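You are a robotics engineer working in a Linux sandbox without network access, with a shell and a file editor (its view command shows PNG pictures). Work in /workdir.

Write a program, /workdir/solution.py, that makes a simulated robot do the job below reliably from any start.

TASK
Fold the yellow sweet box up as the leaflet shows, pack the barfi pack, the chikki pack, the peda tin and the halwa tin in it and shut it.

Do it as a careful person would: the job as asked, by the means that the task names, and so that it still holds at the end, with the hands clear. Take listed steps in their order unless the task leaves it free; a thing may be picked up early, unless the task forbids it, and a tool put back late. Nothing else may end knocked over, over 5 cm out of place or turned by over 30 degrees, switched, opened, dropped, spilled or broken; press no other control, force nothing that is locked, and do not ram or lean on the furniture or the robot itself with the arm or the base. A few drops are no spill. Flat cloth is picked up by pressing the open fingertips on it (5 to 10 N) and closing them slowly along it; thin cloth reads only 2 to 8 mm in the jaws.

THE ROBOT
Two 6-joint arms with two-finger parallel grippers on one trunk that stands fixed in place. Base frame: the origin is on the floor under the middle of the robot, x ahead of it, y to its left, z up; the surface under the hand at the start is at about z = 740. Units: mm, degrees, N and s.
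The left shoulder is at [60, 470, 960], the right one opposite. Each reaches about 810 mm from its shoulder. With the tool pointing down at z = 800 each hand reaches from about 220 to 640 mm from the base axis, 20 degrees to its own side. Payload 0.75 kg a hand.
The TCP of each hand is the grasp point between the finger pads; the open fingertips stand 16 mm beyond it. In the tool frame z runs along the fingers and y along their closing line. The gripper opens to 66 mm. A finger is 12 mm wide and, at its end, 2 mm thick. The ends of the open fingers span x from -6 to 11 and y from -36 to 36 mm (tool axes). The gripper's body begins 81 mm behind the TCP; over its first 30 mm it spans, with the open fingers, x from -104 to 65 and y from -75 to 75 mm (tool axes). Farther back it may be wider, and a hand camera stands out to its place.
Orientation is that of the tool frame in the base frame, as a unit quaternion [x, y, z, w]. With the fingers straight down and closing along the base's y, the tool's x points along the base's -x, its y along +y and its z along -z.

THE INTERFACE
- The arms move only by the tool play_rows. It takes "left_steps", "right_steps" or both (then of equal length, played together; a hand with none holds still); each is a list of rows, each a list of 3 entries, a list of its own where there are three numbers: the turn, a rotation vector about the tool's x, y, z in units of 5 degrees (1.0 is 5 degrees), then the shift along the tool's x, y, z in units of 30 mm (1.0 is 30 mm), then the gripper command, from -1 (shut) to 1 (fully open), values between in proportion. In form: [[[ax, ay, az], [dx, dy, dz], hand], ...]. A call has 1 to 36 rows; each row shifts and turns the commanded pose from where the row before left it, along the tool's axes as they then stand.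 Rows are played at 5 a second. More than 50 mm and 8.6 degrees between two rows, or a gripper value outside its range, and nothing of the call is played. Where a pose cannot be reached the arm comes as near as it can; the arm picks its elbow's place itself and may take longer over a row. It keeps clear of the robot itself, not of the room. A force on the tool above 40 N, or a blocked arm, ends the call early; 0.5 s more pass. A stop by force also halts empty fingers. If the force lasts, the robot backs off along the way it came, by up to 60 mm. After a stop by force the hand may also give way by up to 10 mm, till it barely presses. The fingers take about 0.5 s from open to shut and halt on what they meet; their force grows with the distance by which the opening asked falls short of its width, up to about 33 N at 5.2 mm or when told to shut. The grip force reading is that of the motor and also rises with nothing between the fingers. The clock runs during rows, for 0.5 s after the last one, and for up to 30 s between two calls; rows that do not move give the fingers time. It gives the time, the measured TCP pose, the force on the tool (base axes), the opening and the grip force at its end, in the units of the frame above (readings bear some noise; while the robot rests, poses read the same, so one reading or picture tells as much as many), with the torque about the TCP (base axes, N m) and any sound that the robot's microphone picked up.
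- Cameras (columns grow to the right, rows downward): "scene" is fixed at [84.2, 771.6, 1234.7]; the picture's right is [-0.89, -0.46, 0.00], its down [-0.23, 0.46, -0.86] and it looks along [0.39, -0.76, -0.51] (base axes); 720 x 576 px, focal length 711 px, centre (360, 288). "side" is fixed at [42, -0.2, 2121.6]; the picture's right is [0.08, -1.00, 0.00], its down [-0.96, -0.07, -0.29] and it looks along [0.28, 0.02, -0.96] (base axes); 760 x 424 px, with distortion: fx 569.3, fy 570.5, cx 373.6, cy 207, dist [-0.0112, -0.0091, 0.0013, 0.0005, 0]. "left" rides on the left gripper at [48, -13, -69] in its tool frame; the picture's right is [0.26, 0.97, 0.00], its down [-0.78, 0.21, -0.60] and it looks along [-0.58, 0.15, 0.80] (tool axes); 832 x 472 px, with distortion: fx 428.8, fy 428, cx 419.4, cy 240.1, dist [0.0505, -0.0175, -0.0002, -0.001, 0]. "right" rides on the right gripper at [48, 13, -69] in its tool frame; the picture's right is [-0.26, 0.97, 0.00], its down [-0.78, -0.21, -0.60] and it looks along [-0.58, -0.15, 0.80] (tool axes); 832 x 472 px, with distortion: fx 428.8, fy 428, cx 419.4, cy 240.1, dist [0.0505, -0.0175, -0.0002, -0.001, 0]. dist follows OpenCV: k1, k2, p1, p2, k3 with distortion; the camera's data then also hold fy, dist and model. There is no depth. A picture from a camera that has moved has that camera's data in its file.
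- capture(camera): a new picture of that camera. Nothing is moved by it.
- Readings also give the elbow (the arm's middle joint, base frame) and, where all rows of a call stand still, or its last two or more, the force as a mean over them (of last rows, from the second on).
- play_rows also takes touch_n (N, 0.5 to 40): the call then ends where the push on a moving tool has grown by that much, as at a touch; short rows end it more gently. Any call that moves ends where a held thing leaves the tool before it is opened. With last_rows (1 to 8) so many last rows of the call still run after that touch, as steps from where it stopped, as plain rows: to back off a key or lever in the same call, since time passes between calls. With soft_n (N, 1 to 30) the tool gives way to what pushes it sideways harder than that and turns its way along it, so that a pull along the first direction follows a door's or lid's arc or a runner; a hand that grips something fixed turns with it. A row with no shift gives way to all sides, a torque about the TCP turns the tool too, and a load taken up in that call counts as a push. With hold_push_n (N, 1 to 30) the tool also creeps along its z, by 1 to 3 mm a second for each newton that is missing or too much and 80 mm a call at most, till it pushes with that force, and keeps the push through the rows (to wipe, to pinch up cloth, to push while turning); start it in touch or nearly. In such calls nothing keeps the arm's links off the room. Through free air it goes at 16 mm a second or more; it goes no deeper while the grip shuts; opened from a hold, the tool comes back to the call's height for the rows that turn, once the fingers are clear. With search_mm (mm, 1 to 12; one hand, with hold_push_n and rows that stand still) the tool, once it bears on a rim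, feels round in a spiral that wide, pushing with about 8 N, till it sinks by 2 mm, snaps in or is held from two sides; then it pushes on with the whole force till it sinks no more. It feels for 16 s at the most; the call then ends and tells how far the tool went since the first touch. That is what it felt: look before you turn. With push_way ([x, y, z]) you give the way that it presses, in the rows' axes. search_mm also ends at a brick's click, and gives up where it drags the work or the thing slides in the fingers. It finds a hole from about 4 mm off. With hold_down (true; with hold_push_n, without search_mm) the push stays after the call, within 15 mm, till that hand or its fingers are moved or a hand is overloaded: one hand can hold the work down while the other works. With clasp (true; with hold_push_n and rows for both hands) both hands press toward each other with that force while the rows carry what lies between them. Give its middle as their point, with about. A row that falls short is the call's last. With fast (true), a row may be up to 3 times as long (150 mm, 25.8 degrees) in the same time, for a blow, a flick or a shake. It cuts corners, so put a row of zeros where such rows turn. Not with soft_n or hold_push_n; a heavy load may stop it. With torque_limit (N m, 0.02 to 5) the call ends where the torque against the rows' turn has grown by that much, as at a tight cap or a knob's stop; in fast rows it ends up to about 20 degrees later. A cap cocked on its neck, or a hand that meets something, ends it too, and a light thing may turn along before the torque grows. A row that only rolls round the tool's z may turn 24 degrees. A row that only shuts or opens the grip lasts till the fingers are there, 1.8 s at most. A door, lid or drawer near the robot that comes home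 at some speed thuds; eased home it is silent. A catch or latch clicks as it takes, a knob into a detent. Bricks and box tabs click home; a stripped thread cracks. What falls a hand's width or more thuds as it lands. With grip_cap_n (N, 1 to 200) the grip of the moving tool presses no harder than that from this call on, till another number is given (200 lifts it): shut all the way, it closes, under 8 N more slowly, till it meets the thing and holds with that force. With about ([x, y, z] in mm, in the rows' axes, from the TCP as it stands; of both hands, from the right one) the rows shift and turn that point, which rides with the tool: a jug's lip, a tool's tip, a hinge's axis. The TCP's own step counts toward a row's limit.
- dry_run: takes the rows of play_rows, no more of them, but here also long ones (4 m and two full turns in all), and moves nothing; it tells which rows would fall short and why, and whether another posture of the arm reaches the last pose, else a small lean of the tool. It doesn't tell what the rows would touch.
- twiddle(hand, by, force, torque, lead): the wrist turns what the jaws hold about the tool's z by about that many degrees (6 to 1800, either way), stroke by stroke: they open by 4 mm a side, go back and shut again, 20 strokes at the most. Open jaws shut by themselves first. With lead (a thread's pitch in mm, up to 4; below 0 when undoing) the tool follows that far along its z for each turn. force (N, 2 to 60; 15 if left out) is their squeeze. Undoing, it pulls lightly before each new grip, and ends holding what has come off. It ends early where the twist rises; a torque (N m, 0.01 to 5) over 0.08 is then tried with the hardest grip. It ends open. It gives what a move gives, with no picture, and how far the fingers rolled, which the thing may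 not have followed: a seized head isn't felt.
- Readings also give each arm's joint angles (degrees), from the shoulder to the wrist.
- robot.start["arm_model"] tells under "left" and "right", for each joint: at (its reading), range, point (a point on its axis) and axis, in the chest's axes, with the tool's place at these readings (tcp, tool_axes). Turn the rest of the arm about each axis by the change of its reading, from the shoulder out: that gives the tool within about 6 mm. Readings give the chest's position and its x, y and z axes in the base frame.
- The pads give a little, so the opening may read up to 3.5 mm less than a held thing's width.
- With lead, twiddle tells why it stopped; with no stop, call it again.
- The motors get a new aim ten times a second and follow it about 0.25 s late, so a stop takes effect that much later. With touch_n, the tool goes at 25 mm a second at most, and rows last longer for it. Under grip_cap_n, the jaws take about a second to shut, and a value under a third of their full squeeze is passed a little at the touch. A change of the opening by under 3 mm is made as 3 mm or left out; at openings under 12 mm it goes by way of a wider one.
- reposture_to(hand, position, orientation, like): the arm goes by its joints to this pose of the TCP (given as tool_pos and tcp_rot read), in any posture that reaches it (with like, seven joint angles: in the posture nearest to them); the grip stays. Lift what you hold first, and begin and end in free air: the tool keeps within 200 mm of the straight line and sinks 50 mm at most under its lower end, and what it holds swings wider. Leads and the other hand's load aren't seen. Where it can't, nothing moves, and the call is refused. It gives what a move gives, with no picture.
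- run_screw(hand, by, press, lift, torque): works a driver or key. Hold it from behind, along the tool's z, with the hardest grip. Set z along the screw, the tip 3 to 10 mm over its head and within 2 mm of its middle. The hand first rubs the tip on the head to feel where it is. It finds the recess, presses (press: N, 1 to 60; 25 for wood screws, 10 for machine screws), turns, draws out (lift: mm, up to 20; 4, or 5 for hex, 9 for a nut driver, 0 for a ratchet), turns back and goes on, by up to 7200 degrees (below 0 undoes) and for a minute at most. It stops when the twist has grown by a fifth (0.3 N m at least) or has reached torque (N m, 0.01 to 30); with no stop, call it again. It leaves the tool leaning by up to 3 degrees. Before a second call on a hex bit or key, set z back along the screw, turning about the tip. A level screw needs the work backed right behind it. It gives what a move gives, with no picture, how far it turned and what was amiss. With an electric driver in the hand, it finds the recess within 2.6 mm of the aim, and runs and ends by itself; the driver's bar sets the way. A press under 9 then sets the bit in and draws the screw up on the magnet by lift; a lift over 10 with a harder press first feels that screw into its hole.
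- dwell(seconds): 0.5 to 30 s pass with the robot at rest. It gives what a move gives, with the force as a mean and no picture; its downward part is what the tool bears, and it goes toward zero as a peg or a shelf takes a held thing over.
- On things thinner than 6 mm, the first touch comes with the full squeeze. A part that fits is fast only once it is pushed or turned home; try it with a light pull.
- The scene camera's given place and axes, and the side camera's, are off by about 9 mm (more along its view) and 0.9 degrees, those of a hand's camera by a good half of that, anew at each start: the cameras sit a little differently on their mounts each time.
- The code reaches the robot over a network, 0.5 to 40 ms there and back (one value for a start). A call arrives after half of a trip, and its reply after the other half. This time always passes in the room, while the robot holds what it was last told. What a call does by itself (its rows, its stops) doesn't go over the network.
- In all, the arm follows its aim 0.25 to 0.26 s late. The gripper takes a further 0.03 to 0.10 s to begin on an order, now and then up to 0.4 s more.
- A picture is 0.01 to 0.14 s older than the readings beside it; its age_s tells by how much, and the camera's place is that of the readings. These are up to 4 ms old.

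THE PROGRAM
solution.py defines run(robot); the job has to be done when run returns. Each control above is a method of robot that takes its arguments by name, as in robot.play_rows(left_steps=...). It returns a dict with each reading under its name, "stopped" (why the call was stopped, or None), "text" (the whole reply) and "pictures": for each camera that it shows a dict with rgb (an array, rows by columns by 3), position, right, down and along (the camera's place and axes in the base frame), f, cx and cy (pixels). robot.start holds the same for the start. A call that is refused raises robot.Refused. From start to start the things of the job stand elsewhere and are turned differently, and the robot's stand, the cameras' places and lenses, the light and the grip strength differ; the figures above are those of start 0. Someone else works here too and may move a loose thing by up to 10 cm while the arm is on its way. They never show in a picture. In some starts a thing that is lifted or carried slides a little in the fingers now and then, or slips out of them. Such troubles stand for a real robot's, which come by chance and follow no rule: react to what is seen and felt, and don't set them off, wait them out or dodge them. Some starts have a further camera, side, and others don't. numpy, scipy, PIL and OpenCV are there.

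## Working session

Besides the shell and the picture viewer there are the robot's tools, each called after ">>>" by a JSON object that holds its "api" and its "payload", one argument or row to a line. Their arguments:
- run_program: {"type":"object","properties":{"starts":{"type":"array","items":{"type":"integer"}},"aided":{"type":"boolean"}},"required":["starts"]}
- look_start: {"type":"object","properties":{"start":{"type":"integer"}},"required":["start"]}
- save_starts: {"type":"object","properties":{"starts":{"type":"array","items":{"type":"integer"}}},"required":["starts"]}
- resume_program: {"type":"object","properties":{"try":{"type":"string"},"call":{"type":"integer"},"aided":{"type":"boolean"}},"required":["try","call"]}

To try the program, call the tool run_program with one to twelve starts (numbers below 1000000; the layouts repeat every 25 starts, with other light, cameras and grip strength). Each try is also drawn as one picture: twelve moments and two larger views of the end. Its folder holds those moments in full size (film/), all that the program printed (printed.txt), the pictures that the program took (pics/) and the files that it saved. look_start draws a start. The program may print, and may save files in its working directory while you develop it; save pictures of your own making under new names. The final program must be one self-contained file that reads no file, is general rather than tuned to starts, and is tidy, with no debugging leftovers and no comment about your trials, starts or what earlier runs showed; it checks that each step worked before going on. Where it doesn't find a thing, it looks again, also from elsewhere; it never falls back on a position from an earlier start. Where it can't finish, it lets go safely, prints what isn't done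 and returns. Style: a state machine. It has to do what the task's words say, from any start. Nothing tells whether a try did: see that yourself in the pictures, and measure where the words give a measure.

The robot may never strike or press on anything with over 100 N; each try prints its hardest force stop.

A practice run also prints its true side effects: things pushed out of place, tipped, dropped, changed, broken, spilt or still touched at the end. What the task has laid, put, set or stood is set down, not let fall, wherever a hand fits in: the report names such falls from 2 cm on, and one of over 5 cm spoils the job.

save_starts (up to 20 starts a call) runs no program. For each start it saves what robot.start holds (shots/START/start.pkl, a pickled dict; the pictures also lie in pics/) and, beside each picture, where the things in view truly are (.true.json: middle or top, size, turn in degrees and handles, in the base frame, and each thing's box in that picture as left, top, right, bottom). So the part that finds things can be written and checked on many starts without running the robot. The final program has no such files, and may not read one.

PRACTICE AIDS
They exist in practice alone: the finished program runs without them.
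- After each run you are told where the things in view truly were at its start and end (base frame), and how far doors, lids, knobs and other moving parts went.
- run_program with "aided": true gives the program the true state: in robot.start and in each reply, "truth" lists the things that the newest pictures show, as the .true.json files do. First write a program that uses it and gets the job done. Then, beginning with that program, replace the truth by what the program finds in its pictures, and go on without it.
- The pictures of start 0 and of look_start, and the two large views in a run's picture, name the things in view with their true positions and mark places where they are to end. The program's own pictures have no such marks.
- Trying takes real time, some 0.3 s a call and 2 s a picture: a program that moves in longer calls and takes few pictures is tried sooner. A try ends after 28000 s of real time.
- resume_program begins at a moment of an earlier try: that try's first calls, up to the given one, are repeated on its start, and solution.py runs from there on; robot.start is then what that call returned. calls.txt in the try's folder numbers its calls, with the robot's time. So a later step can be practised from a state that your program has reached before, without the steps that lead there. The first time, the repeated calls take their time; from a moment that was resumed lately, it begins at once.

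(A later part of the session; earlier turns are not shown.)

```bash
cd /workdir; cat src/e_vision.py src/f_eyes.py
```

```text
# ---------------------------------------------------------------- pictures

class View:
    """A picture freed of lens distortion, where it was taken from, and which of its parts are hidden."""

    def __init__(self, picture, position, axes, doubt):
        self.position, self.axes = position, axes
        self.doubt = np.repeat(doubt, 3)        # of its place (mm) and its axes (degrees)
        self.focal = np.array([picture["f"], picture.get("fy", picture["f"])])
        self.centre = np.array([picture["cx"], picture["cy"]])
        lens = np.array([[self.focal[0], 0, self.centre[0]], [0, self.focal[1], self.centre[1]], [0, 0, 1]])
        distortion = np.array(picture.get("dist", np.zeros(5)), float)
        self.rgb = cv2.GaussianBlur(cv2.undistort(picture["rgb"], lens, distortion).astype(np.float32), (0, 0), 0.8)
        red, green, blue = cv2.split(self.rgb)
        self.chroma = np.minimum(red, 1.25 * green) - blue
        self.yellow = (self.chroma > 0.42 * self.rgb.max(2) + 3).astype(np.uint8)
        inside = cv2.undistort(np.full(red.shape, 255, np.uint8), lens, distortion)
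        self.hidden = cv2.dilate((inside < 250).astype(np.uint8), np.ones((5, 5)))

    def pose(self, error):
        return self.position + error[:3], rot(error[3:]) @ self.axes

    def project(self, points, error=np.zeros(6)):
        position, axes = self.pose(error)
        seen = (points - position) @ axes
        return seen[:, :2] / np.maximum(seen[:, 2:], 5.0) * self.focal + self.centre

    def ground(self, pixels, height):
        """Where the rays through these pixels meet the level at that height above the table."""
        rays = np.c_[(pixels - self.centre) / self.focal, np.ones(len(pixels))] @ self.axes.T
        return self.position + rays * ((TABLE + height - self.position[2]) / np.minimum(rays[:, 2], -0.02))[:, None]

    def hide(self, points, margin):
        ahead = points[(points - self.position) @ self.axes[:, 2] > 5]
        if len(ahead) > 2:
            hull = cv2.convexHull(self.project(ahead).astype(np.int32))
            cv2.fillConvexPoly(self.hidden, hull, 1)
            cv2.polylines(self.hidden, [hull], True, 1, 2 * margin)


def sample(image, pixels, outside):
    x, y = (np.atleast_2d(pixels[..., k]).astype(np.float32) for k in (0, 1))
    return cv2.remap(image, x, y, cv2.INTER_LINEAR, borderValue=outside).reshape(pixels.shape[:-1])


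class Rims:
    """Points along the outlines of the base, of its two slots and of the other panels."""

    def __init__(self, step):
        outlines = [panel[3] for panel in PANELS.values()]
        rims = [rim(outline, step) for outline in outlines[:1] + [SLOT, mirrored(SLOT)] + outlines[1:]]
        counts = [len(points) for points in rims]
        self.points = np.vstack(rims)
        self.panel = np.repeat([0, 0] + list(range(len(PANELS))), counts)
        self.loops = np.split(np.arange(len(self.points)), np.cumsum(counts)[:-1])
        self.next = np.concatenate([np.roll(loop, -1) for loop in self.loops])

    def placed(self, frame, angles):
        """The points, and the normals of their panels, in the base frame."""
        turns, shifts = (np.array(part)[self.panel] for part in zip(*folded(angles).values()))
        return frame.place(np.einsum("nij,nj->ni", turns, self.points) + shifts), turns[:, :, 2] @ frame.axes.T

    def draw(self, pixels, shape):
        mask = np.zeros(shape, np.uint8)
        for k, loop in enumerate(self.loops):
            cv2.fillPoly(mask, [np.round(pixels[loop] * 8).astype(np.int32)], int(k not in (1, 2)), shift=3)
        return mask


COARSE, FINE = Rims(40.0), Rims(4.0)
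# The angles to search for each kind of crease: folded further, a panel lies within the outline of the others.
RANGES = {"front": (-3, 93), "top": (-3, 95), "inner": (-3, 135), "back": (-3, 93), "lid": (-3, 95), "flap": (-3, 72),
          "side": (-3, 98), "ear": (-50, 95), "wing": (-3, 103)}


class Fit:
    """Fits the box's place and angles, and the cameras' errors, to the yellow outlines in some views."""

    def __init__(self, views, frame, angles, frame_doubt, angle_doubts):
        self.views, self.lid_side = views, frame.lid_side
        self.prior = np.r_[frame.origin[:2], frame.yaw, [angles.get(name, 0.0) for name in CREASES], np.zeros(6 * len(views))]
        self.doubt = np.concatenate([frame_doubt, [angle_doubts.get(name, 0.01) for name in CREASES]]
                                    + [view.doubt for view in views])
        self.values = self.prior.copy()
        self.first_view = 3 + len(CREASES)
        self.ranges = np.vstack([[(-np.inf, np.inf)] * 3, [RANGES[name.split()[-1]] for name in CREASES], [(-np.inf, np.inf)] * 6 * len(views)])
        self.small = [((view.yellow[2::4, 2::4] > 0), view.hidden[2::4, 2::4] == 0) for view in views]
        self.information, self.agreement = None, 0.0

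    def box(self, values=None):
        values = self.values if values is None else values
        return Frame(*values[:3], self.lid_side), dict(zip(CREASES, values[3:]))

    def pixels(self, rims, values):
        """In each view, the outlines of those faces that the panels turn to it."""
        points, normals = rims.placed(*self.box(values))
        for view, error in zip(self.views, values[self.first_view:].reshape(-1, 6)):
            facing = np.sign(((view.position - points) * normals).sum(1, keepdims=True))
            yield view.project(points + CARD / 2 * facing * normals, error)

    def cost(self, values):
        cost = 3 * np.sum(((values - self.prior) / self.doubt) ** 2)
        for pixels, (yellow, free) in zip(self.pixels(COARSE, values), self.small):
            drawn = COARSE.draw((pixels - 2) / 4, yellow.shape) > 0
            cost += np.count_nonzero(drawn & free & ~yellow) - np.count_nonzero(drawn & yellow)
        return cost

    def search(self):
        """Bring the areas to overlap, one doubtful value after the other, in ever smaller steps."""
        loose = np.flatnonzero(self.doubt > 3.5)
        best = self.cost(self.values)
        for scale, counts in ((0.5, range(-5, 6)), (0.5, (-1, 1)), (0.25, (-2, -1, 1, 2)), (0.25, (-1, 1)), (0.1, (-2, -1, 1, 2)),
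                              (0.1, (-1, 1)), (0.04, (-2, -1, 1, 2))):
            for k in loose:
                start = self.values.copy()
                for count in counts:
                    trial = start.copy()
                    trial[k] += count * scale * self.doubt[k]
                    cost = self.cost(trial) if self.ranges[k, 0] < trial[k] < self.ranges[k, 1] else np.inf
                    if cost < best:
                        best, self.values = cost, trial
        return best

    def edges(self, view, pixels, reach):
        """For the points on the drawn outline: their numbers, their normals, their distances to the outline seen (nan: none),
        and whether the picture bears them out."""
        tangent = pixels[FINE.next] - pixels
        length = np.linalg.norm(tangent, axis=1)
        normal = tangent[:, ::-1] * (1, -1) / np.maximum(length, 1e-6)[:, None]
        middle = pixels + tangent / 2
        drawn = FINE.draw(pixels, view.hidden.shape).astype(np.float32)
        before, after = (sample(drawn, middle + side * 2.5 * normal, 0.5) for side in (-1, 1))
        normal *= np.sign(before - after)[:, None]
        chosen = np.flatnonzero((np.abs(before - after) > 0.8) & (length > 0.7) & (length < 40)
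                                & (sample(view.hidden, middle, 1) == 0))
        if not len(chosen):
            return chosen, normal[chosen], np.zeros(0), np.zeros(0, bool)
        steps = np.arange(-reach - 2, reach + 2.5)
        along = middle[chosen, None] + steps[:, None] * normal[chosen, None]
        chroma, yellow, hidden = sample(view.chroma, along, 0), sample(view.yellow, along, 0), sample(view.hidden, along, 1)
        drop = chroma[:, :-2] - chroma[:, 2:]
        early, peak, late = drop[:, :-2], drop[:, 1:-1], drop[:, 2:]
        found = ((peak >= early) & (peak > late) & (chroma[:, 4:] < 0.55 * chroma[:, :-4] - 3)
                 & (yellow[:, :-4] > 0) & (hidden[:, 4:] == 0))
        offsets = np.where(found, steps[2:-2] + (late - early) / np.maximum(4 * peak - 2 * early - 2 * late, 1e-6), np.inf)
        nearest = offsets[np.arange(len(chosen)), np.abs(offsets).argmin(1)]
        borne_out = (np.abs(nearest) < 3) | (yellow[:, reach - 3] > yellow[:, reach + 6])
        return chosen, normal[chosen], np.where(np.isfinite(nearest), nearest, np.nan), borne_out

    def refine(self, reaches=(24, 16, 12, 8, 6, 4, 4)):
        """Draw the outlines onto the edges that are seen."""
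        free = np.flatnonzero(self.doubt > 0.02)
        for reach in reaches:
            now = list(self.pixels(FINE, self.values))
            moved = [list(self.pixels(FINE, self.values + 0.01 * (np.arange(len(self.values)) == k))) for k in free]
            slopes, offsets, agreeing = [], [], 0
            for index, view in enumerate(self.views):
                chosen, normal, offset, borne_out = self.edges(view, now[index], reach)
                agreeing += np.count_nonzero(borne_out)
                change = np.array([pixels[index] - now[index] for pixels in moved]) / 0.01
                slopes.append(((change[:, chosen] + change[:, FINE.next[chosen]]) / 2 * normal).sum(2).T)
                offsets.append(offset)
            slope, offset = np.vstack(slopes), np.concatenate(offsets)
            self.agreement = agreeing / max(len(offset), 40)
            slope, offset = slope[np.isfinite(offset)], offset[np.isfinite(offset)]
            step, firmness = np.zeros(len(free)), self.doubt[free] ** -2.0
            for _ in range(4):
                weights = 0.2 / (1 + ((offset - slope @ step) / (reach / 4)) ** 2) * min(1.0, 6 / reach)
                self.information = slope.T @ (slope * weights[:, None])
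                step = np.linalg.solve(self.information + np.diag(firmness),
                                       slope.T @ (weights * offset) + firmness * (self.prior - self.values)[free])
            self.values[free] += step
        return self


def find_leaflet(view):
    """Points all over the sloping leaflet, placed by the two large pictures at its foot; none if these are not seen."""
    _, _, stats, centres = cv2.connectedComponentsWithStats(view.yellow)
    marks = [(area, mark) for area, mark in zip(stats[:, 4], view.ground(centres, 43)) if 100 < area < 5000 and LEAFLET < mark[0] < 900]
    pairs = [(min(area, second_area), left, right) for (area, left), (second_area, right) in itertools.permutations(marks, 2)
             if 160 < left[1] - right[1] < 270 and abs(left[0] - right[0]) < 80]
    if not pairs:
        return np.zeros((0, 3))
    _, left, right = max(pairs, key=lambda pair: pair[0])
    across = left - right
    upwards = cos(60) * np.cross(across, UP) + sin(60) * np.linalg.norm(across) * UP
    return np.array([right + a * across + u * upwards for a in np.linspace(-0.62, 1.57, 20) for u in np.linspace(-0.23, 1.23, 13)])


class Sweet:
    """A pack or a tin: its look, its size, and where it was last seen."""

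    def __init__(self, name, hues, saturation, size):
        self.name, self.hues, self.saturation = name, hues, saturation
        length, width, height = self.length, self.width, self.height = size
        self.round = length == width
        self.radius = width / 2 if self.round else np.hypot(length, width) / 2
        self.place, self.yaw, self.held_by, self.viewed, self.packed = None, 0.0, None, False, False
        self.missed_at = np.zeros(2)        # where a hand that came to take it last failed to see it
        if self.round:
            ring = np.array([(cos(a), sin(a), 0) for a in range(0, 360, 10)])
            self.corners = np.vstack([ring * (width / 2 - 1), ring * (width / 2 - 2) + height * UP])
        else:
            self.corners = np.array([(x * length / 2, y * width / 2, z * height) for x in (-1, 1) for y in (-1, 1) for z in (0, 1)])

    def points(self, x, y, yaw, floor=0.0):
        return self.corners @ rot_z(yaw).T + (x, y, TABLE + floor)

    def surface(self):
        if self.place is None:
            return np.zeros((0, 3))
        corners = self.points(*self.place, self.yaw)
        return corners[::3] if self.round else ((corners[:, None] + corners) / 2).reshape(-1, 3)

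    def colour(self, view, on_card, purities):
        """The pixels of its colour; on the card, without the dark or thin patches that shade and blur give that hue."""
        hue, saturation, value = cv2.split(cv2.cvtColor(view.rgb, cv2.COLOR_RGB2HSV))
        low, high = self.hues
        mask = ((hue - low) % 360 < high - low) & (saturation > self.saturation + purities[0]) & (saturation * value > 8)
        strong = mask & (saturation > self.saturation + purities[1])
        if on_card:
            bright = mask & (value > 0.55 * cv2.dilate(cv2.erode(value * strong, np.ones((3, 3))), np.ones((81, 81))))
            mask = cv2.morphologyEx(bright.astype(np.uint8), cv2.MORPH_OPEN, np.ones((3, 3))) > 0
        return mask & (cv2.dilate(cv2.erode(strong.astype(np.uint8), np.ones((2, 2))), np.ones((9, 9))) > 0)

    def finds(self, view, floor=0.0):
        """Where it may be, best first. If nothing fits well, it tries paler colour, for shade and glare,
        and then purer colour, for wood of a like hue behind it."""
        found = []
        for purities in ((0, 0.11), (-0.08, -0.02), (0.14, 0.17), (0.28, 0.31)):
            found += self.fits(view, self.colour(view, floor > 0, purities), floor)
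            if min((miss for miss, _ in found), default=np.inf) < 3:
                break
        found.sort(key=lambda find: find[0])
        return [find for k, find in enumerate(found) if all(np.linalg.norm(find[1][:2] - pose[:2]) > 15 for _, pose in found[:k])]

    def fits(self, view, mask, floor):
        """For each patch of the mask: how badly its outline fits there (mm), and the x, y and yaw that fit best."""
        found = []
        ways = np.array([(cos(a), sin(a)) for a in range(0, 360, 10)])
        count, labels = cv2.connectedComponents(cv2.dilate(mask.astype(np.uint8), np.ones((9, 9))))
        for label in range(1, count):
            pixels = np.argwhere(mask & (labels == label))[:, ::-1]
            middle = view.ground((pixels.min(0) + pixels.max(0))[None] / 2, floor + self.height / 2)[0]
            scale = (middle - view.position) @ view.axes[:, 2] / view.focal[0]
            if not (180 < middle[0] < 850 and abs(middle[1]) < 620 and 150 < len(pixels) * scale ** 2 < 6000):
                continue
            reach = (pixels @ ways.T).max(0) + 0.3
            open_ways = sample(view.hidden, pixels[(pixels @ ways.T).argmax(0)] + 3 * ways, 1) == 0

            def misses(pose):
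                miss = ((view.project(self.points(*pose, floor)) @ ways.T).max(0) - reach) * scale
                return np.where(open_ways, miss, np.minimum(miss, 0) + 0.05 * miss)

            best = min((least_squares(misses, (*middle[:2], yaw), loss="soft_l1", max_nfev=15)
                        for yaw in ((0,) if self.round else range(0, 180, 30))), key=lambda solution: solution.cost)
            fill = len(pixels) / cv2.contourArea(cv2.convexHull(view.project(self.points(*best.x, floor)).astype(np.float32)))
            if fill > 0.15:
                found.append((np.sqrt(np.mean(best.fun ** 2)) + 6 * np.mean(~open_ways), best.x))
        return found


def list_sweets():
    return [Sweet("barfi pack", (80, 160), 0.19, (62, 44, 22)), Sweet("chikki pack", (-15, 11), 0.34, (62, 40, 20)),
            Sweet("peda tin", (205, 245), 0.29, (50, 50, 22)), Sweet("halwa tin", (11, 29), 0.44, (50, 50, 22))]


class Eyes:
    """Takes pictures, and keeps what is known of the cameras' true places."""

    def __init__(self, rig):
        self.rig = rig
        self.mounts = {}
        for hand, arm in rig.arms.items():
            picture = rig.robot.start["pictures"][hand]
            self.mounts[hand] = (arm.read_tool.T @ (np.array(picture["position"]) - arm.read_tcp) + TO_TCP * UP,
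                                 arm.read_tool.T @ camera_axes(picture))
        picture = rig.robot.start["pictures"]["scene"]
        self.scene = (np.array(picture["position"], float), camera_axes(picture))
        self.finger_margin = 45

    def camera(self, hand, q, errors=None):
        """Place and axes of a hand's camera at these joint readings."""
        arm = self.rig.arms[hand]
        errors = arm.errors if errors is None else errors
        wrist, tool = arm.wrist(q, errors)
        shift, axes = self.mounts[hand]
        return wrist + tool @ (shift + errors[6:9]), tool @ rot(errors[9:12]) @ axes

    def spot(self, hand, target, bearing, slope, distance, roll=0.0):
        """The spot from which the hand's camera, at that bearing and slope from the target, sees it beyond the fingers."""
        shift, axes = self.mounts[hand]
        eye = target + distance * (sin(slope) * heading(bearing) + cos(slope) * UP)
        along, right = -sin(slope - 9) * heading(bearing) - cos(slope - 9) * UP, heading(bearing + 90)
        tool = rot(along * roll) @ np.array([right, np.cross(along, right), along]).T @ axes.T
        return Spot(eye - tool @ (shift - TO_TIP * UP), tool, 66)

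    def survey(self, hand, frame, count):
        """Spots all over the flat blank with joint angles as unlike as may be, in the order of the wrist's roll."""
        spots = [self.spot(hand, frame.place((0, y, 0)), *sight) for y in (-60, 50, 160)
                 for sight in itertools.product(range(0, 360, 30), (16, 38, 60), (230, 320), (-18, 0, 18))]
        spots = [spot for spot in spots if spot.tip[2] > TABLE + 75 and SIGN[hand] * spot.tip[1] < 150
                 and (spot.points() @ (1, 0, -0.55)).max() < LEAFLET - 0.55 * TABLE - 30
                 and spot.points()[:, 0].min() > BENCH + 20 and self.rig.room(hand, [spot]) > 15]
        joints = np.array([self.rig.arms[hand].joints_for(spot.tip, spot.tool) for spot in spots])
        scaled, chosen = joints / joints.std(0), [int(joints[:, 5].argmin())]
        while len(chosen) < count:
            chosen.append(int(np.linalg.norm(scaled[:, None] - scaled[chosen], axis=2).min(1).argmax()))
        return [spots[k] for k in sorted(chosen, key=lambda k: joints[k, 5])]

    def take(self, name, doubt=(1.0, 0.15)):
        return self.view(name, self.rig.robot.capture(camera=name)["pictures"][name], doubt)

    def view(self, name, picture, doubt):
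        view = View(picture, *(self.camera(name, self.rig.arms[name].q) if name in HANDS else self.scene), doubt)
        ball = 42.0 * np.vstack([np.eye(3), -np.eye(3)])
        for hand, arm in self.rig.arms.items():
            spot = self.rig.actual(hand)
            for side in (-1, 1):
                for k in range(len(FINGER) - 1):
                    view.hide(spot.tip + finger_points(spot.opening, side, FINGER[k:k + 2]) @ spot.tool.T,
                              self.finger_margin if hand == name else 5)
            if hand != name:
                wrist, _, elbow, _ = forward(hand, arm.q + arm.errors[:6])
                for body in (spot.points()[48:], np.vstack([wrist + ball, elbow + ball]), np.vstack([elbow + ball, shoulder(hand) + ball])):
                    view.hide(body, 5)
        return view

    def calibrate(self, sightings, frame, scene_view):
        """Finds the arms' and cameras' errors, and returns the blank's true place, from where the cameras stood over it."""
        def misses(values):
            true = Frame(*values[-3:], frame.lid_side)
            back = frame.axes @ true.axes.T
            errors, result = dict(zip(HANDS, values[:-3].reshape(2, -1))), []
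            for hand, q, (seen_position, seen_axes), weights in sightings:
                position, axes = self.camera(hand, q, errors[hand])
                miss = weights @ np.r_[frame.place(true.local(position)) - seen_position, rot_vector(back @ axes @ seen_axes.T)]
                result.append(miss / (1 + miss @ miss / 25) ** 0.4 if robust else miss)
            return np.r_[np.concatenate(result), values[:-3] / np.tile(ARM_DOUBT, 2)]

        values = np.r_[np.zeros(2 * len(ARM_DOUBT)), frame.origin[:2], frame.yaw]
        for robust in (False, True):
            values = least_squares(misses, values, max_nfev=8, xtol=1e-4).x
        for arm, errors in zip(self.rig.arms.values(), values[:-3].reshape(2, -1)):
            arm.errors = errors
        frame = Frame(*values[-3:], frame.lid_side)
        scene_view.doubt = np.repeat([9.0, 0.9], 3)
        seen = sighting(scene_view, frame)
        self.scene, self.finger_margin = seen[0] if seen else self.scene, 12
        return frame


def camera_axes(picture):
    u, _, v = np.linalg.svd(np.array([picture["right"], picture["down"], picture["along"]], float).T)
    return u @ v


def sighting(view, frame):
    """The camera's pose as the flat blank shows it, and the weights of its errors; None if the blank doesn't fit."""
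    fit = Fit([view], frame, {}, (0.01, 0.01, 0.01), {})
    fit.search()
    fit.refine((40, 30, 24, 16, 12, 8, 6, 4, 4))
    if fit.agreement < 0.7:
        return None
    spread = np.linalg.inv(fit.information + np.diag(view.doubt ** -2.0)) + np.diag(np.repeat([0.5, 0.1], 3) ** 2)
    return view.pose(fit.values[-6:]), np.linalg.inv(np.linalg.cholesky(spread))
```

```bash
cd /workdir; cat src/g_hands.py
```

```text
# ---------------------------------------------------------------- handwork

SIDE_ANGLE = 87.0       # the sides are left leaning out a little: the front wall's top cannot pass sides that lean in


class Crease:
    """A crease that lies on the table, and the hand's spots for turning the flap beyond it."""

    def __init__(self, frame, point, out, length):
        self.frame, self.length = frame, length
        self.point, self.out = np.array([*point, 0.0]), np.array([*out, 0.0])
        self.slant, self.facing = 0, 0

    def poses(self, slants):
        """Slants along the crease, with either facing that closes the fingers across it."""
        return [(slant, facing) for slant in slants for facing in ((270, 90) if self.out[0] else (180, 0))]

    def posed(self, pose):
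        self.slant, self.facing = pose
        return self

    def tool(self, lean):
        frame = self.frame
        slant = (0, self.slant) if self.out[0] else (self.slant, 0)
        return rot(frame.axes @ np.cross(UP, self.out) * frame.lid_side * lean) @ frame.tool(*slant, self.facing)

    def along(self, angle):
        return cos(angle) * self.out + sin(angle) * UP

    def pinch(self, turn, span, opening, height, force=0.0, inwards=0.0):
        """The inner fingertip on the card short of the crease, the outer one 'span' from it, turned up about it."""
        inner = self.point - (62 - self.length) * self.out + height * UP
        return Spot(self.frame.place(inner + span / 2 * self.along(turn)), self.tool(-turn), opening,
                    self.frame.axes @ (-force * UP - inwards * self.out))

    def behind(self, angle, radius, lean, opening=66.0, press=0.0, drive=0.0, deeper=0.0):
        """The outer fingertip behind the flap at that angle, pressing towards the crease and driving it on."""
        frame, tool = self.frame, self.tool(lean)
        radial, normal = self.along(angle), self.along(angle + 90)
        finger = frame.place(self.point + 1.5 * UP + radius * radial - 1.5 * normal) + deeper * tool[:, 2]
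        across = tool[:, 1] * np.sign(tool[:, 1] @ frame.axes @ self.out)
        return Spot(finger - opening / 2 * across, tool, opening, frame.axes @ (drive * normal - press * radial))

    def before(self, angle, gap, height):
        """The inner fingertip at that height, and that far short of the edge of the flap standing at that angle."""
        return Spot(self.frame.place(self.point + (self.length * cos(angle) - gap + 25) * self.out + height * UP), self.tool(0), 50)


class Hands:
    """What the two hands do to the box. 'front' is the hand on the front wall's side, 'back' the other."""

    def __init__(self, rig, frame):
        self.rig, self.frame, self.angles = rig, frame, dict.fromkeys(CREASES, 0.0)
        self.front, self.back = ("right", "left") if frame.lid_side > 0 else ("left", "right")

    def end(self, hand):
        return 1 if hand == self.back else -1

    def surface(self):
        return surface(self.frame, self.angles)

    def headroom(self):
        """The height at which the fingertips pass over the box."""
        return max(85.0, self.surface()[:, 2].max() - TABLE + 30)

    def approach(self, hand, spot):
        """Over the box to above the spot, and down to it."""
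        rig, height = self.rig, self.headroom()
        rig.rise([hand], height)
        rig.travel({hand: spot.but(UP * max(0.0, TABLE + height - spot.tip[2]), push=(0, 0, 0))})
        if spot.tip[2] < TABLE + height:
            rig.go(hand, spot, free=True)

    def let_go(self, hand):
        """From wherever the hand has stopped: stop pushing, open the fingers and draw back along them."""
        spot = self.rig.actual(hand)
        wide = min(66.0, spot.opening + (45 if spot.opening > 2 else 0))
        if spot.tip[2] < TABLE + self.headroom():
            self.rig.go(hand, spot, spot.but(4 * UP, wide), spot.but(8 * UP, wide), spot.but(45 * UP - 25 * spot.tool[:, 2], wide),
                        step=12, grip_cap_n=200)
            self.rig.rise([hand], self.headroom())

    def part(self):
        """Take the hands up over the box, and apart if they are close."""
        rig = self.rig
        rig.rise(HANDS, self.headroom() + 15)
        if rig.aimed("left").distance(rig.aimed("right").points()) < 40:
            rig.move({hand: [rig.aimed(hand).but((0, -70 * SIGN[hand], 0))] for hand in HANDS})

    def hold(self, hand, x, y, leans=(28, 34, 22, 40), slant=0):
        """Press the card down on the table with the shut fingers, leaning out of the other hand's way."""
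        rig, end = self.rig, self.end(hand)
        poses = [(slant, end * lean, facing) for lean in leans for facing in (180 + 90 * end, 180 - 90 * end)]
        pose = rig.choose(hand, lambda pose: [self.frame.spot((x, y, z), pose) for z in (3, 85)], poses, [])
        self.approach(hand, self.frame.spot((x, y, 13), pose))
        rig.go(hand, self.frame.spot((x, y, 3), pose), self.frame.spot((x, y, 3), pose, push=(0, 0, -15)), step=5)

    def drag(self, goal):
        """Slide the blank to the goal with the fingertips of both hands."""
        rig, start = self.rig, self.frame
        holds = {self.back: ((0, 190), (0, 12, 90)), self.front: ((0, -20), (0, -15, 270))}

        def spot(frame, hand, height, push=(0, 0, 0)):
            return frame.spot((*holds[hand][0], height), holds[hand][1]).but(push=push)

        rig.rise(HANDS, self.headroom())
        rig.travel({hand: spot(start, hand, self.headroom()) for hand in HANDS})
        rig.move({hand: [spot(start, hand, 13)] for hand in HANDS}, free=True)
        rig.move({hand: [spot(start, hand, 3), spot(start, hand, 3, -10 * UP)] for hand in HANDS}, 5)
        paths = {}
        for hand in HANDS:
            height = rig.actual(hand).tip[2] - TABLE
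            way = spot(goal, hand, 0).tip - spot(start, hand, 0).tip
            push = 8 * way / max(np.linalg.norm(way), 3.0) - 10 * UP
            paths[hand] = [spot(start.towards(goal, part), hand, height, push) for part in (0, 0.25, 0.5, 0.75, 1)]
        rig.move(paths, 8)
        rig.move({hand: [rig.actual(hand).but(UP * z, opening=0) for z in (0, 15, 85)] for hand in HANDS}, 15)

    def slide(self, goal):
        """Take the box by its finished front wall and slide it to the goal."""
        rig, hand, start = self.rig, self.front, self.frame

        def spot(frame, pose, z, opening):
            return frame.spot((0, -68.2, z), pose, opening)

        pose = rig.choose(hand, lambda pose: [spot(frame, pose, z, 40) for frame in (start, goal) for z in (32, 85)],
                          [(lean, 0, facing) for lean in (0, -10, -20) for facing in (180, 0)])
        self.approach(hand, spot(start, pose, 32, 40))
        rig.go(hand, spot(start, pose, 32, 0), spot(start, pose, 32, 0), grip_cap_n=12)
        rig.go(hand, spot(goal, pose, 32, 0), step=10)
        rig.go(hand, spot(goal, pose, 32, 40), spot(goal, pose, 32, 40), spot(goal, pose, 85, 40), grip_cap_n=200)

    def prise(self, hand, crease, tilt):
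        """Raise a flat flap: with one fingertip on the card, catch the flap's edge with the other and turn the hand."""
        rig, arm, length = self.rig, self.rig.arms[hand], crease.length
        inside, top, force = 62 - length, 45.0, 17.0
        crease.posed(rig.choose(hand, lambda pose: [crease.posed(pose).pinch(turn, 66, 66, 3) for turn in (-6, 8, 20, 32, top)],
                                crease.poses((0, -5, 5, -10, 10, -15, 15, -20, 20))))
        self.approach(hand, crease.pinch(-tilt, 66, 66, 14))
        rig.go(hand, crease.pinch(-tilt, 66, 66, 3), crease.pinch(-tilt, 66, 66, 3, force), step=5)
        height = rig.actual(hand).tip[2] - TABLE + 1.5
        rig.go(hand, crease.pinch(-tilt, 66, length + 4, height, force, 4), grip_cap_n=10)
        inside = np.clip(arm.width + 2 - length, 5, inside)
        steps, q = [], arm.aim
        for turn in (-1, 2, 6, 10, 16, 22, 29, 36, 43):
            span = inside * cos(turn) + np.sqrt(length ** 2 - (inside * sin(turn)) ** 2)
            spot = crease.pinch(turn, span, length + (4 if turn < 0 else -4), height, force, np.interp(turn, (10, 36), (4, 0)))
            q = arm.joints_for(spot.tip, spot.tool, q)
            steps.append((q, spot.opening, spot.push))
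        rig.play({hand: steps})
        rig.go(hand, crease.pinch(turn, 66, 66, height, 6), crease.pinch(turn, 66, 66, height + 2),
               crease.pinch(turn, 66, 66, height + 12), crease.pinch(turn / 2, 66, 66, height + 35),
               crease.pinch(0, 66, 66, height + 70), grip_cap_n=200)

    def push_up(self, hand, crease, angle, slants, radius):
        """Get a finger behind a flap that stands at that angle, and push it upright."""
        rig, length = self.rig, crease.length
        depth = min(length * sin(angle) - 1, 22)
        crease.posed(rig.choose(hand, lambda pose: [crease.posed(pose).behind(min(angle, 45), length + 8, 8, deeper=depth),
                                                    crease.behind(90, radius, 5, 40), crease.behind(135, radius, 15, 40)],
                                crease.poses(slants)))
        if angle > 45:
            self.approach(hand, crease.behind(angle - 14, length, 8, deeper=14))
            rig.go(hand, crease.behind(max(70, angle), radius, 5, 50, drive=2), step=8)
            return
        self.approach(hand, crease.behind(angle, length + 9, 8, deeper=depth - 7))
        rig.go(hand, crease.behind(angle, length + 8, 8, deeper=depth).but(push=-2 * UP), step=8)
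        rig.go(hand, crease.behind(angle, length, 8, press=6, deeper=depth),
               crease.behind(angle + 10, length, 8, press=6, drive=2, deeper=depth),
               crease.behind(max(40, angle + 12), length, 8, press=6, drive=4, deeper=depth + 2),
               crease.behind(max(55, angle + 14), length, 8, press=3, drive=4, deeper=depth + 4),
               crease.behind(max(70, angle + 16), radius, 5, 50, drive=4), step=8)

    def fold(self, hand, crease, angle, to, slants, seconds, drive):
        """Push a flap over to the angle 'to' and keep it there, so that the crease sets."""
        rig, radius = self.rig, crease.length - 14
        self.push_up(hand, crease, angle, slants, radius)
        rig.go(hand, *[crease.behind(a, radius, 5 if a < 130 else 15, 40 if a < 140 else 20, drive=4 if a < 130 else drive)
                       for a in (*np.arange(95, to, 20), to)], step=8)
        rig.wait(seconds)
        away = crease.behind(0.45 * to, radius + 8, 8, 48)
        rig.go(hand, *[crease.behind(a, radius + 2, 12, 30) for a in np.arange(to - 25, 100, -25)],
               crease.behind(0.5 * to + 10, radius + 4, 8, 48), away, away.but(45 * UP), step=12)

    def ease(self, hand, crease, angle):
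        """With the inner finger, push an upright flap back out to that angle if it leans in further."""
        poses = [(crease.slant, crease.facing)] * bool(crease.slant) + crease.poses((10, 15, 20, 25))
        crease.posed(self.rig.choose(hand, lambda pose: [crease.posed(pose).before(angle, 22, 85), crease.before(angle, 0, 26)], poses))
        self.approach(hand, crease.before(angle, 22, 26))
        self.rig.go(hand, *[crease.before(angle, 0, 26)] * 3, crease.before(angle, 18, 26), crease.before(angle, 18, 60), step=6)

    def brace(self, hand, side, then):
        """Take a side by its faces and keep the box down, the side leaning out; returns the spot that sets it to the angle 'then'."""
        rig, end = self.rig, self.end(hand)

        def spot(pose, x, z, opening, force=0):
            return self.frame.spot((side * x, end * (12 + 0.5 * z), z), pose, opening, (0, 0, -force))

        poses = [(side * 9, end * lean, facing) for lean in (28, 34, 40, 46, 22) for facing in (180 + 90 * end, 180 - 90 * end)]
        pose = rig.choose(hand, lambda pose: [spot(pose, 93, 85, 56), spot(pose, 88, 26, 56)], poses, [])
        self.approach(hand, spot(pose, 93, 70, 56))
        rig.go(hand, spot(pose, 86, 26, 56), spot(pose, 83, 26, 0), spot(pose, 83, 26, 0), spot(pose, 86, 26, 0, 12), step=12)
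        return spot((side * (90 - then), *pose[1:]), 81.6 + 26 * cos(then), 26, 0, 4)

    def unbrace(self, hand, spot):
        self.rig.go(hand, spot)
        self.rig.wait(3)
        spot = spot.but(push=(0, 0, 0))
        self.rig.go(hand, spot, spot.but(opening=50), spot.but(-70 * spot.tool[:, 2], 50))

    def fold_ear(self, side, end):
        """Brace the side, sweep its ear round and pinch it flat against the side."""
        rig = self.rig
        hand = self.back if end > 0 else self.front

        def spot(pose, x, y, opening, z=26):
            return self.frame.spot((side * (x + opening / 2), end * y, z), pose, opening)

        upright = self.brace(other(hand), side, SIDE_ANGLE)
        poses = [(lean_x, end * lean_y, facing) for lean_y in (10, 16, 22, 28, 34) for lean_x in (0, -side * 8) for facing in (270, 90)]
        pose = rig.choose(hand, lambda pose: [spot(pose, 132, 74, 0), spot(pose, 108, 108, 0), spot(pose, 42, 60, 64),
                                              spot(pose, 77, 36, 12)], poses)
        self.approach(hand, spot(pose, 132, 74, 0))
        rig.go(hand, spot(pose, 122, 91, 0), spot(pose, 105, 102, 0), spot(pose, 80, 107, 24), spot(pose, 58, 100, 48), spot(pose, 44, 82, 62),
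               spot(pose, 42, 60, 64), spot(pose, 46, 38, 58), spot(pose, 66, 36, 32), spot(pose, 77, 36, 12), step=8)
        rig.go(hand, spot(pose, 52, 42, 56), spot(pose, 44, 50, 64), spot(pose, 44, 50, 64, 80), spot(pose, 10, 100, 64, 95), step=12)
        self.unbrace(other(hand), upright)

    def roll(self):
        """With one finger, push the front wall up and the inner wall over the ears, while the other finger keeps the front
        wall upright; then pinch both walls together. Pushed near its crease, the inner wall would fold the wall's top instead."""
        rig, hand = self.rig, self.front
        # The inner fingertip's y and z, the lean, the opening, and the push along y and z.
        rolling = [(-190, 4, 36, 0, 0, -2), (-176, 3, 36, 0, 4, -1), (-163, 26, 36, 0, 3.5, 1), (-140, 55, 40, 20, 4, 0),
                   (-118, 64, 44, 46, 4, -2), (-97, 72, 47, 58, 3.5, -2), (-77, 76, 48, 60, 3, -2), (-60, 76, 49, 48, 3, -2),
                   (-39, 79, 46, 50, 3, -2), (-35, 66, 33, 45, 2, -4), (-38, 52, 20, 37, 2, -5), (-44, 42, 8, 29, 2, -6),
                   (-49, 35, 0, 25, 2, -6), (-50, 28, 0, 34, 0, -5), (-50, 22, 0, 34, 0, -3)]
        pinching = [(-56, 19, 0, 22, 0, -1), (-62, 18, 0, 12, 0, 0), (-68, 18, 0, 0, 0, 0)]
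        rocking = [(-68, 19, lean, 0, 0, 0) for lean in (0, 6, 12, 12, 6, 0, 0)]       # lifts tabs that drag on the base

        def path(slant, way):
            return [self.frame.spot((28, y - opening / 2 * cos(lean), z - opening / 2 * sin(lean)), (slant, -lean, 180), opening, (0, *push))
                    for y, z, lean, opening, *push in way]

        self.hold(self.back, 0, 50, (34, 28))
        slant = rig.choose(hand, lambda slant: path(slant, rolling + rocking), (6, 0, 12))
        self.approach(hand, path(slant, rolling)[0].but(8 * UP, push=(0, 0, 0)))
        rig.go(hand, *path(slant, rolling), step=6)
        rig.go(hand, *path(slant, pinching), step=7, grip_cap_n=9)
        if not 5 < rig.arms[hand].width < 30:
            raise Stopped("the fingers do not hold the two walls")
        rig.go(hand, *path(slant, rocking), grip_cap_n=200)

    def seat(self):
        """Press on the wall's top with the back hand till the tabs click, while the front hand keeps them over their slots."""
        rig, frame, hand, grip = self.rig, self.frame, self.back, self.rig.actual(self.front)
        y = frame.local(grip.tip)[1] + 3

        def spot(pose, z, force=0, aside=0):
            return frame.spot((-58, y + aside, z), pose, 0, (0, 0, -force))

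        poses = [(-lean_x, lean_y, facing) for lean_x in (15, 22, 28) for lean_y in (15, 25, 32) for facing in (270, 90, 225, 45)]
        pose = rig.choose(hand, lambda pose: [spot(pose, 55), spot(pose, 85)], poses)
        rig.rise([hand], 75)
        rig.travel({hand: spot(pose, 78, aside=50)})
        for gap in (9.6, 9.0, 10.2):
            rig.go(self.front, *[grip.but(opening=gap)] * 7, grip_cap_n=200)
            rig.go(hand, spot(pose, 72), free=True)
            rig.go(hand, spot(pose, 58), spot(pose, 57, 3), step=5)
            for force, pinch in ((12, False), (20, False), (26, False), (26, True)):
                if pinch:
                    rig.go(self.front, *[grip.but(opening=0)] * 3, grip_cap_n=5)
                rig.go(hand, spot(pose, 56, force), step=6)
                rig.wait(1)
                _, slid, height = frame.local(rig.actual(hand).tip)
                if rig.clicks or height < 47:
                    break
            if rig.clicks:
                rig.move({self.front: [grip.but(opening=20)] * 2, hand: [spot(pose, 56, 26)]})
                rig.wait(2)
            rig.go(hand, spot(pose, 58, aside=slid - y), spot(pose, 76, aside=slid - y))
            if rig.clicks:
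                break
            if height < 47:         # the finger has slipped off the wall
                y -= 5 * np.sign(slid - y)
            rig.go(self.front, *[grip.but(opening=0)] * 3, grip_cap_n=200)
        rig.go(hand, spot(pose, 90, aside=80))
        rig.go(self.front, grip.but(opening=60), grip.but(70 * UP, 60), grip_cap_n=200)

    def raise_lid(self, empty):
        """Hold the box down, take the lid by its near wing and stand it upright with the back wall."""
        rig, frame, hand, wing = self.rig, self.frame, self.back, self.angles["near wing"]
        crease, start = Crease(frame, (-77.1, 185), (-1, 0), 42.5), self.angles["back"]

        def spot(pose, back, opening):
            turn, shift = folded({"back": back, "lid": np.interp(back, (start, 70), (self.angles["lid"], 0))})["lid"]
            return Spot(frame.place(turn @ (crease.point + 1.5 * UP + 17 * crease.along(wing)) + shift),
                        frame.axes @ turn @ frame.axes.T @ crease.posed(pose).tool(90 - wing), opening)

        if empty:
            self.hold(self.front, 30, 1, (28,), 8)
        else:
            self.steady()
        pose = rig.choose(hand, lambda pose: [spot(pose, back, 0) for back in (0, 20, 40, 60, 85)], [(48, 90), (48, 270)])
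        first, last = spot(pose, start, 36), spot(pose, 85, 40)
        self.approach(hand, first.but(-55 * first.tool[:, 2]))
        rig.go(hand, first, first.but(opening=0), first.but(opening=0), step=10, grip_cap_n=12)
        rig.go(hand, *[spot(pose, back, 0) for back in np.linspace(start, 85, 7)[1:]], step=10)
        rig.wait(6)
        away = Spot(last.tip + 50 * UP, spot(pose, 55, 40).tool, 40)
        rig.go(hand, last, last, away, Spot(away.tip + frame.axes @ (0, 130, 0), spot(pose, 20, 40).tool, 40), grip_cap_n=200)

    def on_wall(self, y, z, force=0, lean=48, opening=0):
        """The front hand's spot at the front wall's top."""
        return self.frame.spot((0, y, z), (0, -lean, 180), opening, (0, 0, -force))

    def steady(self):
        """Keep the box in its place with the front hand on the front wall."""
        self.approach(self.front, self.on_wall(-125, 66))
        self.rig.go(self.front, self.on_wall(-66, 62), free=True)
        self.rig.go(self.front, self.on_wall(-61, 55), self.on_wall(-61, 54.5, 10), step=5)

    def swing_lid(self, upright):
        """Take the flap by its faces, stand the back wall and the lid upright if asked, then lay them back, which folds the flap."""
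        rig, frame, hand = self.rig, self.frame, self.back
        names, crease = ("back", "lid", "flap"), Crease(frame, (0, 255.6), (0, 1), 42.2)
        start = np.array([self.angles[name] for name in names])
        taken = start + (0, 0, max(0.0, 48 - start.sum()))
        top, end = ((90, 0, 0), (0, 0, 104)) if upright else (taken, (8, -4, 108))

        def edge(angles):
            turn, shift = folded(dict(zip(names, angles)))["flap"]
            return turn @ (0, 297.8, 1.5) + shift

        def spot(pose, angles, depth=24, gap=0, opening=0, pull=0):
            """The outer fingertip that far beyond the flap's edge and that far behind it, pulling the lid straight."""
            lean = min(42, 90 - sum(angles))
            tip = edge(angles) - depth * crease.along(90 - lean) + (gap - opening / 2) * crease.along(-lean)
            return Spot(frame.place(tip), crease.posed(pose).tool(lean), opening, pull * frame.axes @ crease.along(angles[0]))

        if upright:
            self.hold(self.front, 30, 1, (28,), 8)
        else:
            self.steady()
        low = min(24, (edge(start)[2] - 14) / cos(42))         # a leaning finger that slides on the table digs in
        pose = rig.choose(hand, lambda pose: [spot(pose, start, low, 9, 50), spot(pose, top), spot(pose, end)], crease.poses((0, -10, -16, -22, -28)))
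        self.approach(hand, spot(pose, start, low - 10, 10, 50))
        rig.go(hand, spot(pose, start, low, 9, 50), spot(pose, start, low + 8, 0, 50), spot(pose, taken, 24, 2, 50), step=6)
        rig.go(hand, spot(pose, taken, 24, 2, 25), *[spot(pose, taken)] * 5, grip_cap_n=14)
        if upright:
            rig.go(hand, *[spot(pose, angles, pull=4) for angles in np.linspace(taken, top, 10)[1:]], step=12)
        rig.go(hand, *[spot(pose, angles) for angles in np.linspace(top, end, 10)[1:]], spot(pose, end).but(push=-3 * UP), step=12)
        rig.wait(7 if upright else 4)
        eased = (*end[:2], 80)
        rig.go(hand, spot(pose, eased), spot(pose, eased, 24, 20, 50), spot(pose, eased, -45, 20, 50), step=10, grip_cap_n=200)

    def shut(self):
        """The back hand brings the lid over; the front hand steadies the box, tucks the flap in and presses the lid flush."""
        rig, frame, front, back, on_wall = self.rig, self.frame, self.front, self.back, self.on_wall
        wall, lid, flap = (self.angles[name] for name in ("back", "lid", "flap"))

        def on_lid(wall, lid, radius):
            turn, shift = folded({"back": wall, "lid": lid})["lid"]
            return turn @ (0, 122.6 + radius, 0) + shift, turn[:, 1], turn[:, 2]

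        def behind(pose, wall, lid, radius, press, drive, lean=35, opening=66):
            """The foremost finger behind the lid; with a radius beyond its end, hooked that far over it."""
            point, along, inwards = on_lid(wall, lid, min(radius, 134.5))
            over = max(radius - 134.5, 0)
            tip = point - over * np.array([0, sin(lean), cos(lean)]) + (opening / 2 + 2 + 0.45 * over) * np.array([0, cos(lean), -sin(lean)])
            return frame.spot(tip, (pose[0], lean, pose[1]), opening, press * along + drive * inwards)

        def astride(pose, lid, down=3, forward=2, radius=45):
            """One finger on the lid, the other behind the back wall."""
            top, rear = on_lid(90, lid, radius)[0], np.array([0, 73.1, 36])
            lean = np.degrees(np.arctan2(top[2] - rear[2], rear[1] - top[1]))
            return frame.spot((top + rear) / 2, (pose[0], lean, pose[1]), np.linalg.norm(top - rear), (0, -forward, -down))

        def past_edge(flap, drive=0, off=0):
            """The finger's side against the flap's edge, so that it doesn't push the lid down."""
            turn, shift = folded({"back": 90, "lid": 63, "flap": flap})["flap"]
            return frame.spot(turn @ (0, 297.8, 0) + shift - (0, 1 + off, 10), (0, -28, 180), 0, (0, drive, 0))

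        def path(pose):
            """A lid that is creased already would fold further instead of raising the wall, unless pushed near its crease."""
            if lid < 15:
                way = [(wall + 10, lid + 3, 159.5, -1.5, 1), (max(62, wall + 12), max(6, lid + 4), 149.5, -1, 1.5),
                       (86, max(10, lid + 5), 110, 0, 1.5), (90, 25, 85, 0, 2), (90, 40, 56, 0, 2.5, 42), (90, 48, 48, 0, 3, 46)]
                return [behind(pose, *stage) for stage in [(wall, lid, 159.5, -1, 0)] + way]
            rise = max(0, 75 - wall - lid) / 3
            way = [(wall, lid, 150, 0, 0), (wall + rise, lid + 2 * rise, 134, 0, 0), (wall + rise, lid + 2 * rise, 10, 0, 0, 40, 40),
                   ((wall + 90) / 2, lid, 10, 1, 3, 42, 34), (75, lid, 11, 0, 4, 46, 32), (90, max(lid, 45), 12, 0, 4, 50, 30)]
            return [behind(pose, *stage) for stage in way] + [astride(pose, 55, 1, 3, 18)]

        self.steady()
        pose = rig.choose(back, lambda pose: path(pose) + [astride(pose, 63), astride(pose, 90)],
                          [(lean, facing) for lean in (0, 10, 20, -10) for facing in (180, 0)])
        self.approach(back, path(pose)[0].but(frame.axes @ (0, 14, 0), push=(0, 0, 0)))
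        rig.go(back, *path(pose), step=7)
        rig.go(front, on_wall(-66, 60), on_wall(-115, 66), past_edge(flap, 0, 30))
        for lower in (2, 8, 13):        # if the box slides ahead, the lid stays too high and its flap jams on the finger
            if lower:
                rig.go(back, astride(pose, 63), step=6)
                rig.go(front, *[past_edge(angle) for angle in (105, 90, 75, flap)], past_edge(flap, 0, 20), step=8)
            rig.go(back, astride(pose, 63 + lower), step=6)
            rig.sink(back, 9)
            rig.go(front, past_edge(flap), *[past_edge(angle, 2) for angle in np.linspace(flap, 105, 5)[1:]], step=5)
            rig.move({back: [astride(pose, 71 + lower, 6), astride(pose, 80 + lower / 2, 7)],
                      front: [on_wall(-51, 59, 0, 30), on_wall(-56, 59, 0, 34)]}, 3)
            if rig.sink(back, 18):
                break
        else:
            raise Stopped("the flap does not go in")
        rig.go(front, on_wall(-80, 63, 0, 34), on_wall(-100, 105, 0, 30), on_wall(-62, 100, 0, 3, 18))
        rig.move({back: [astride(pose, 84, 6)], front: [on_wall(-61, 68, 0, 3, 18)]}, 4)
        rig.move({back: [astride(pose, 88, 4)], front: [on_wall(-60, 54, 14, 3, 18)]}, 3)
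        rig.wait(8)
        rig.go(back, astride(pose, 88, 0, 0), astride(pose, 88, 0, 0).but(frame.axes @ (0, 8, 25), 66), step=4)
        rig.go(front, on_wall(-60, 56, 0, 3, 18), on_wall(-75, 90, 0, 3, 18), step=6)
```

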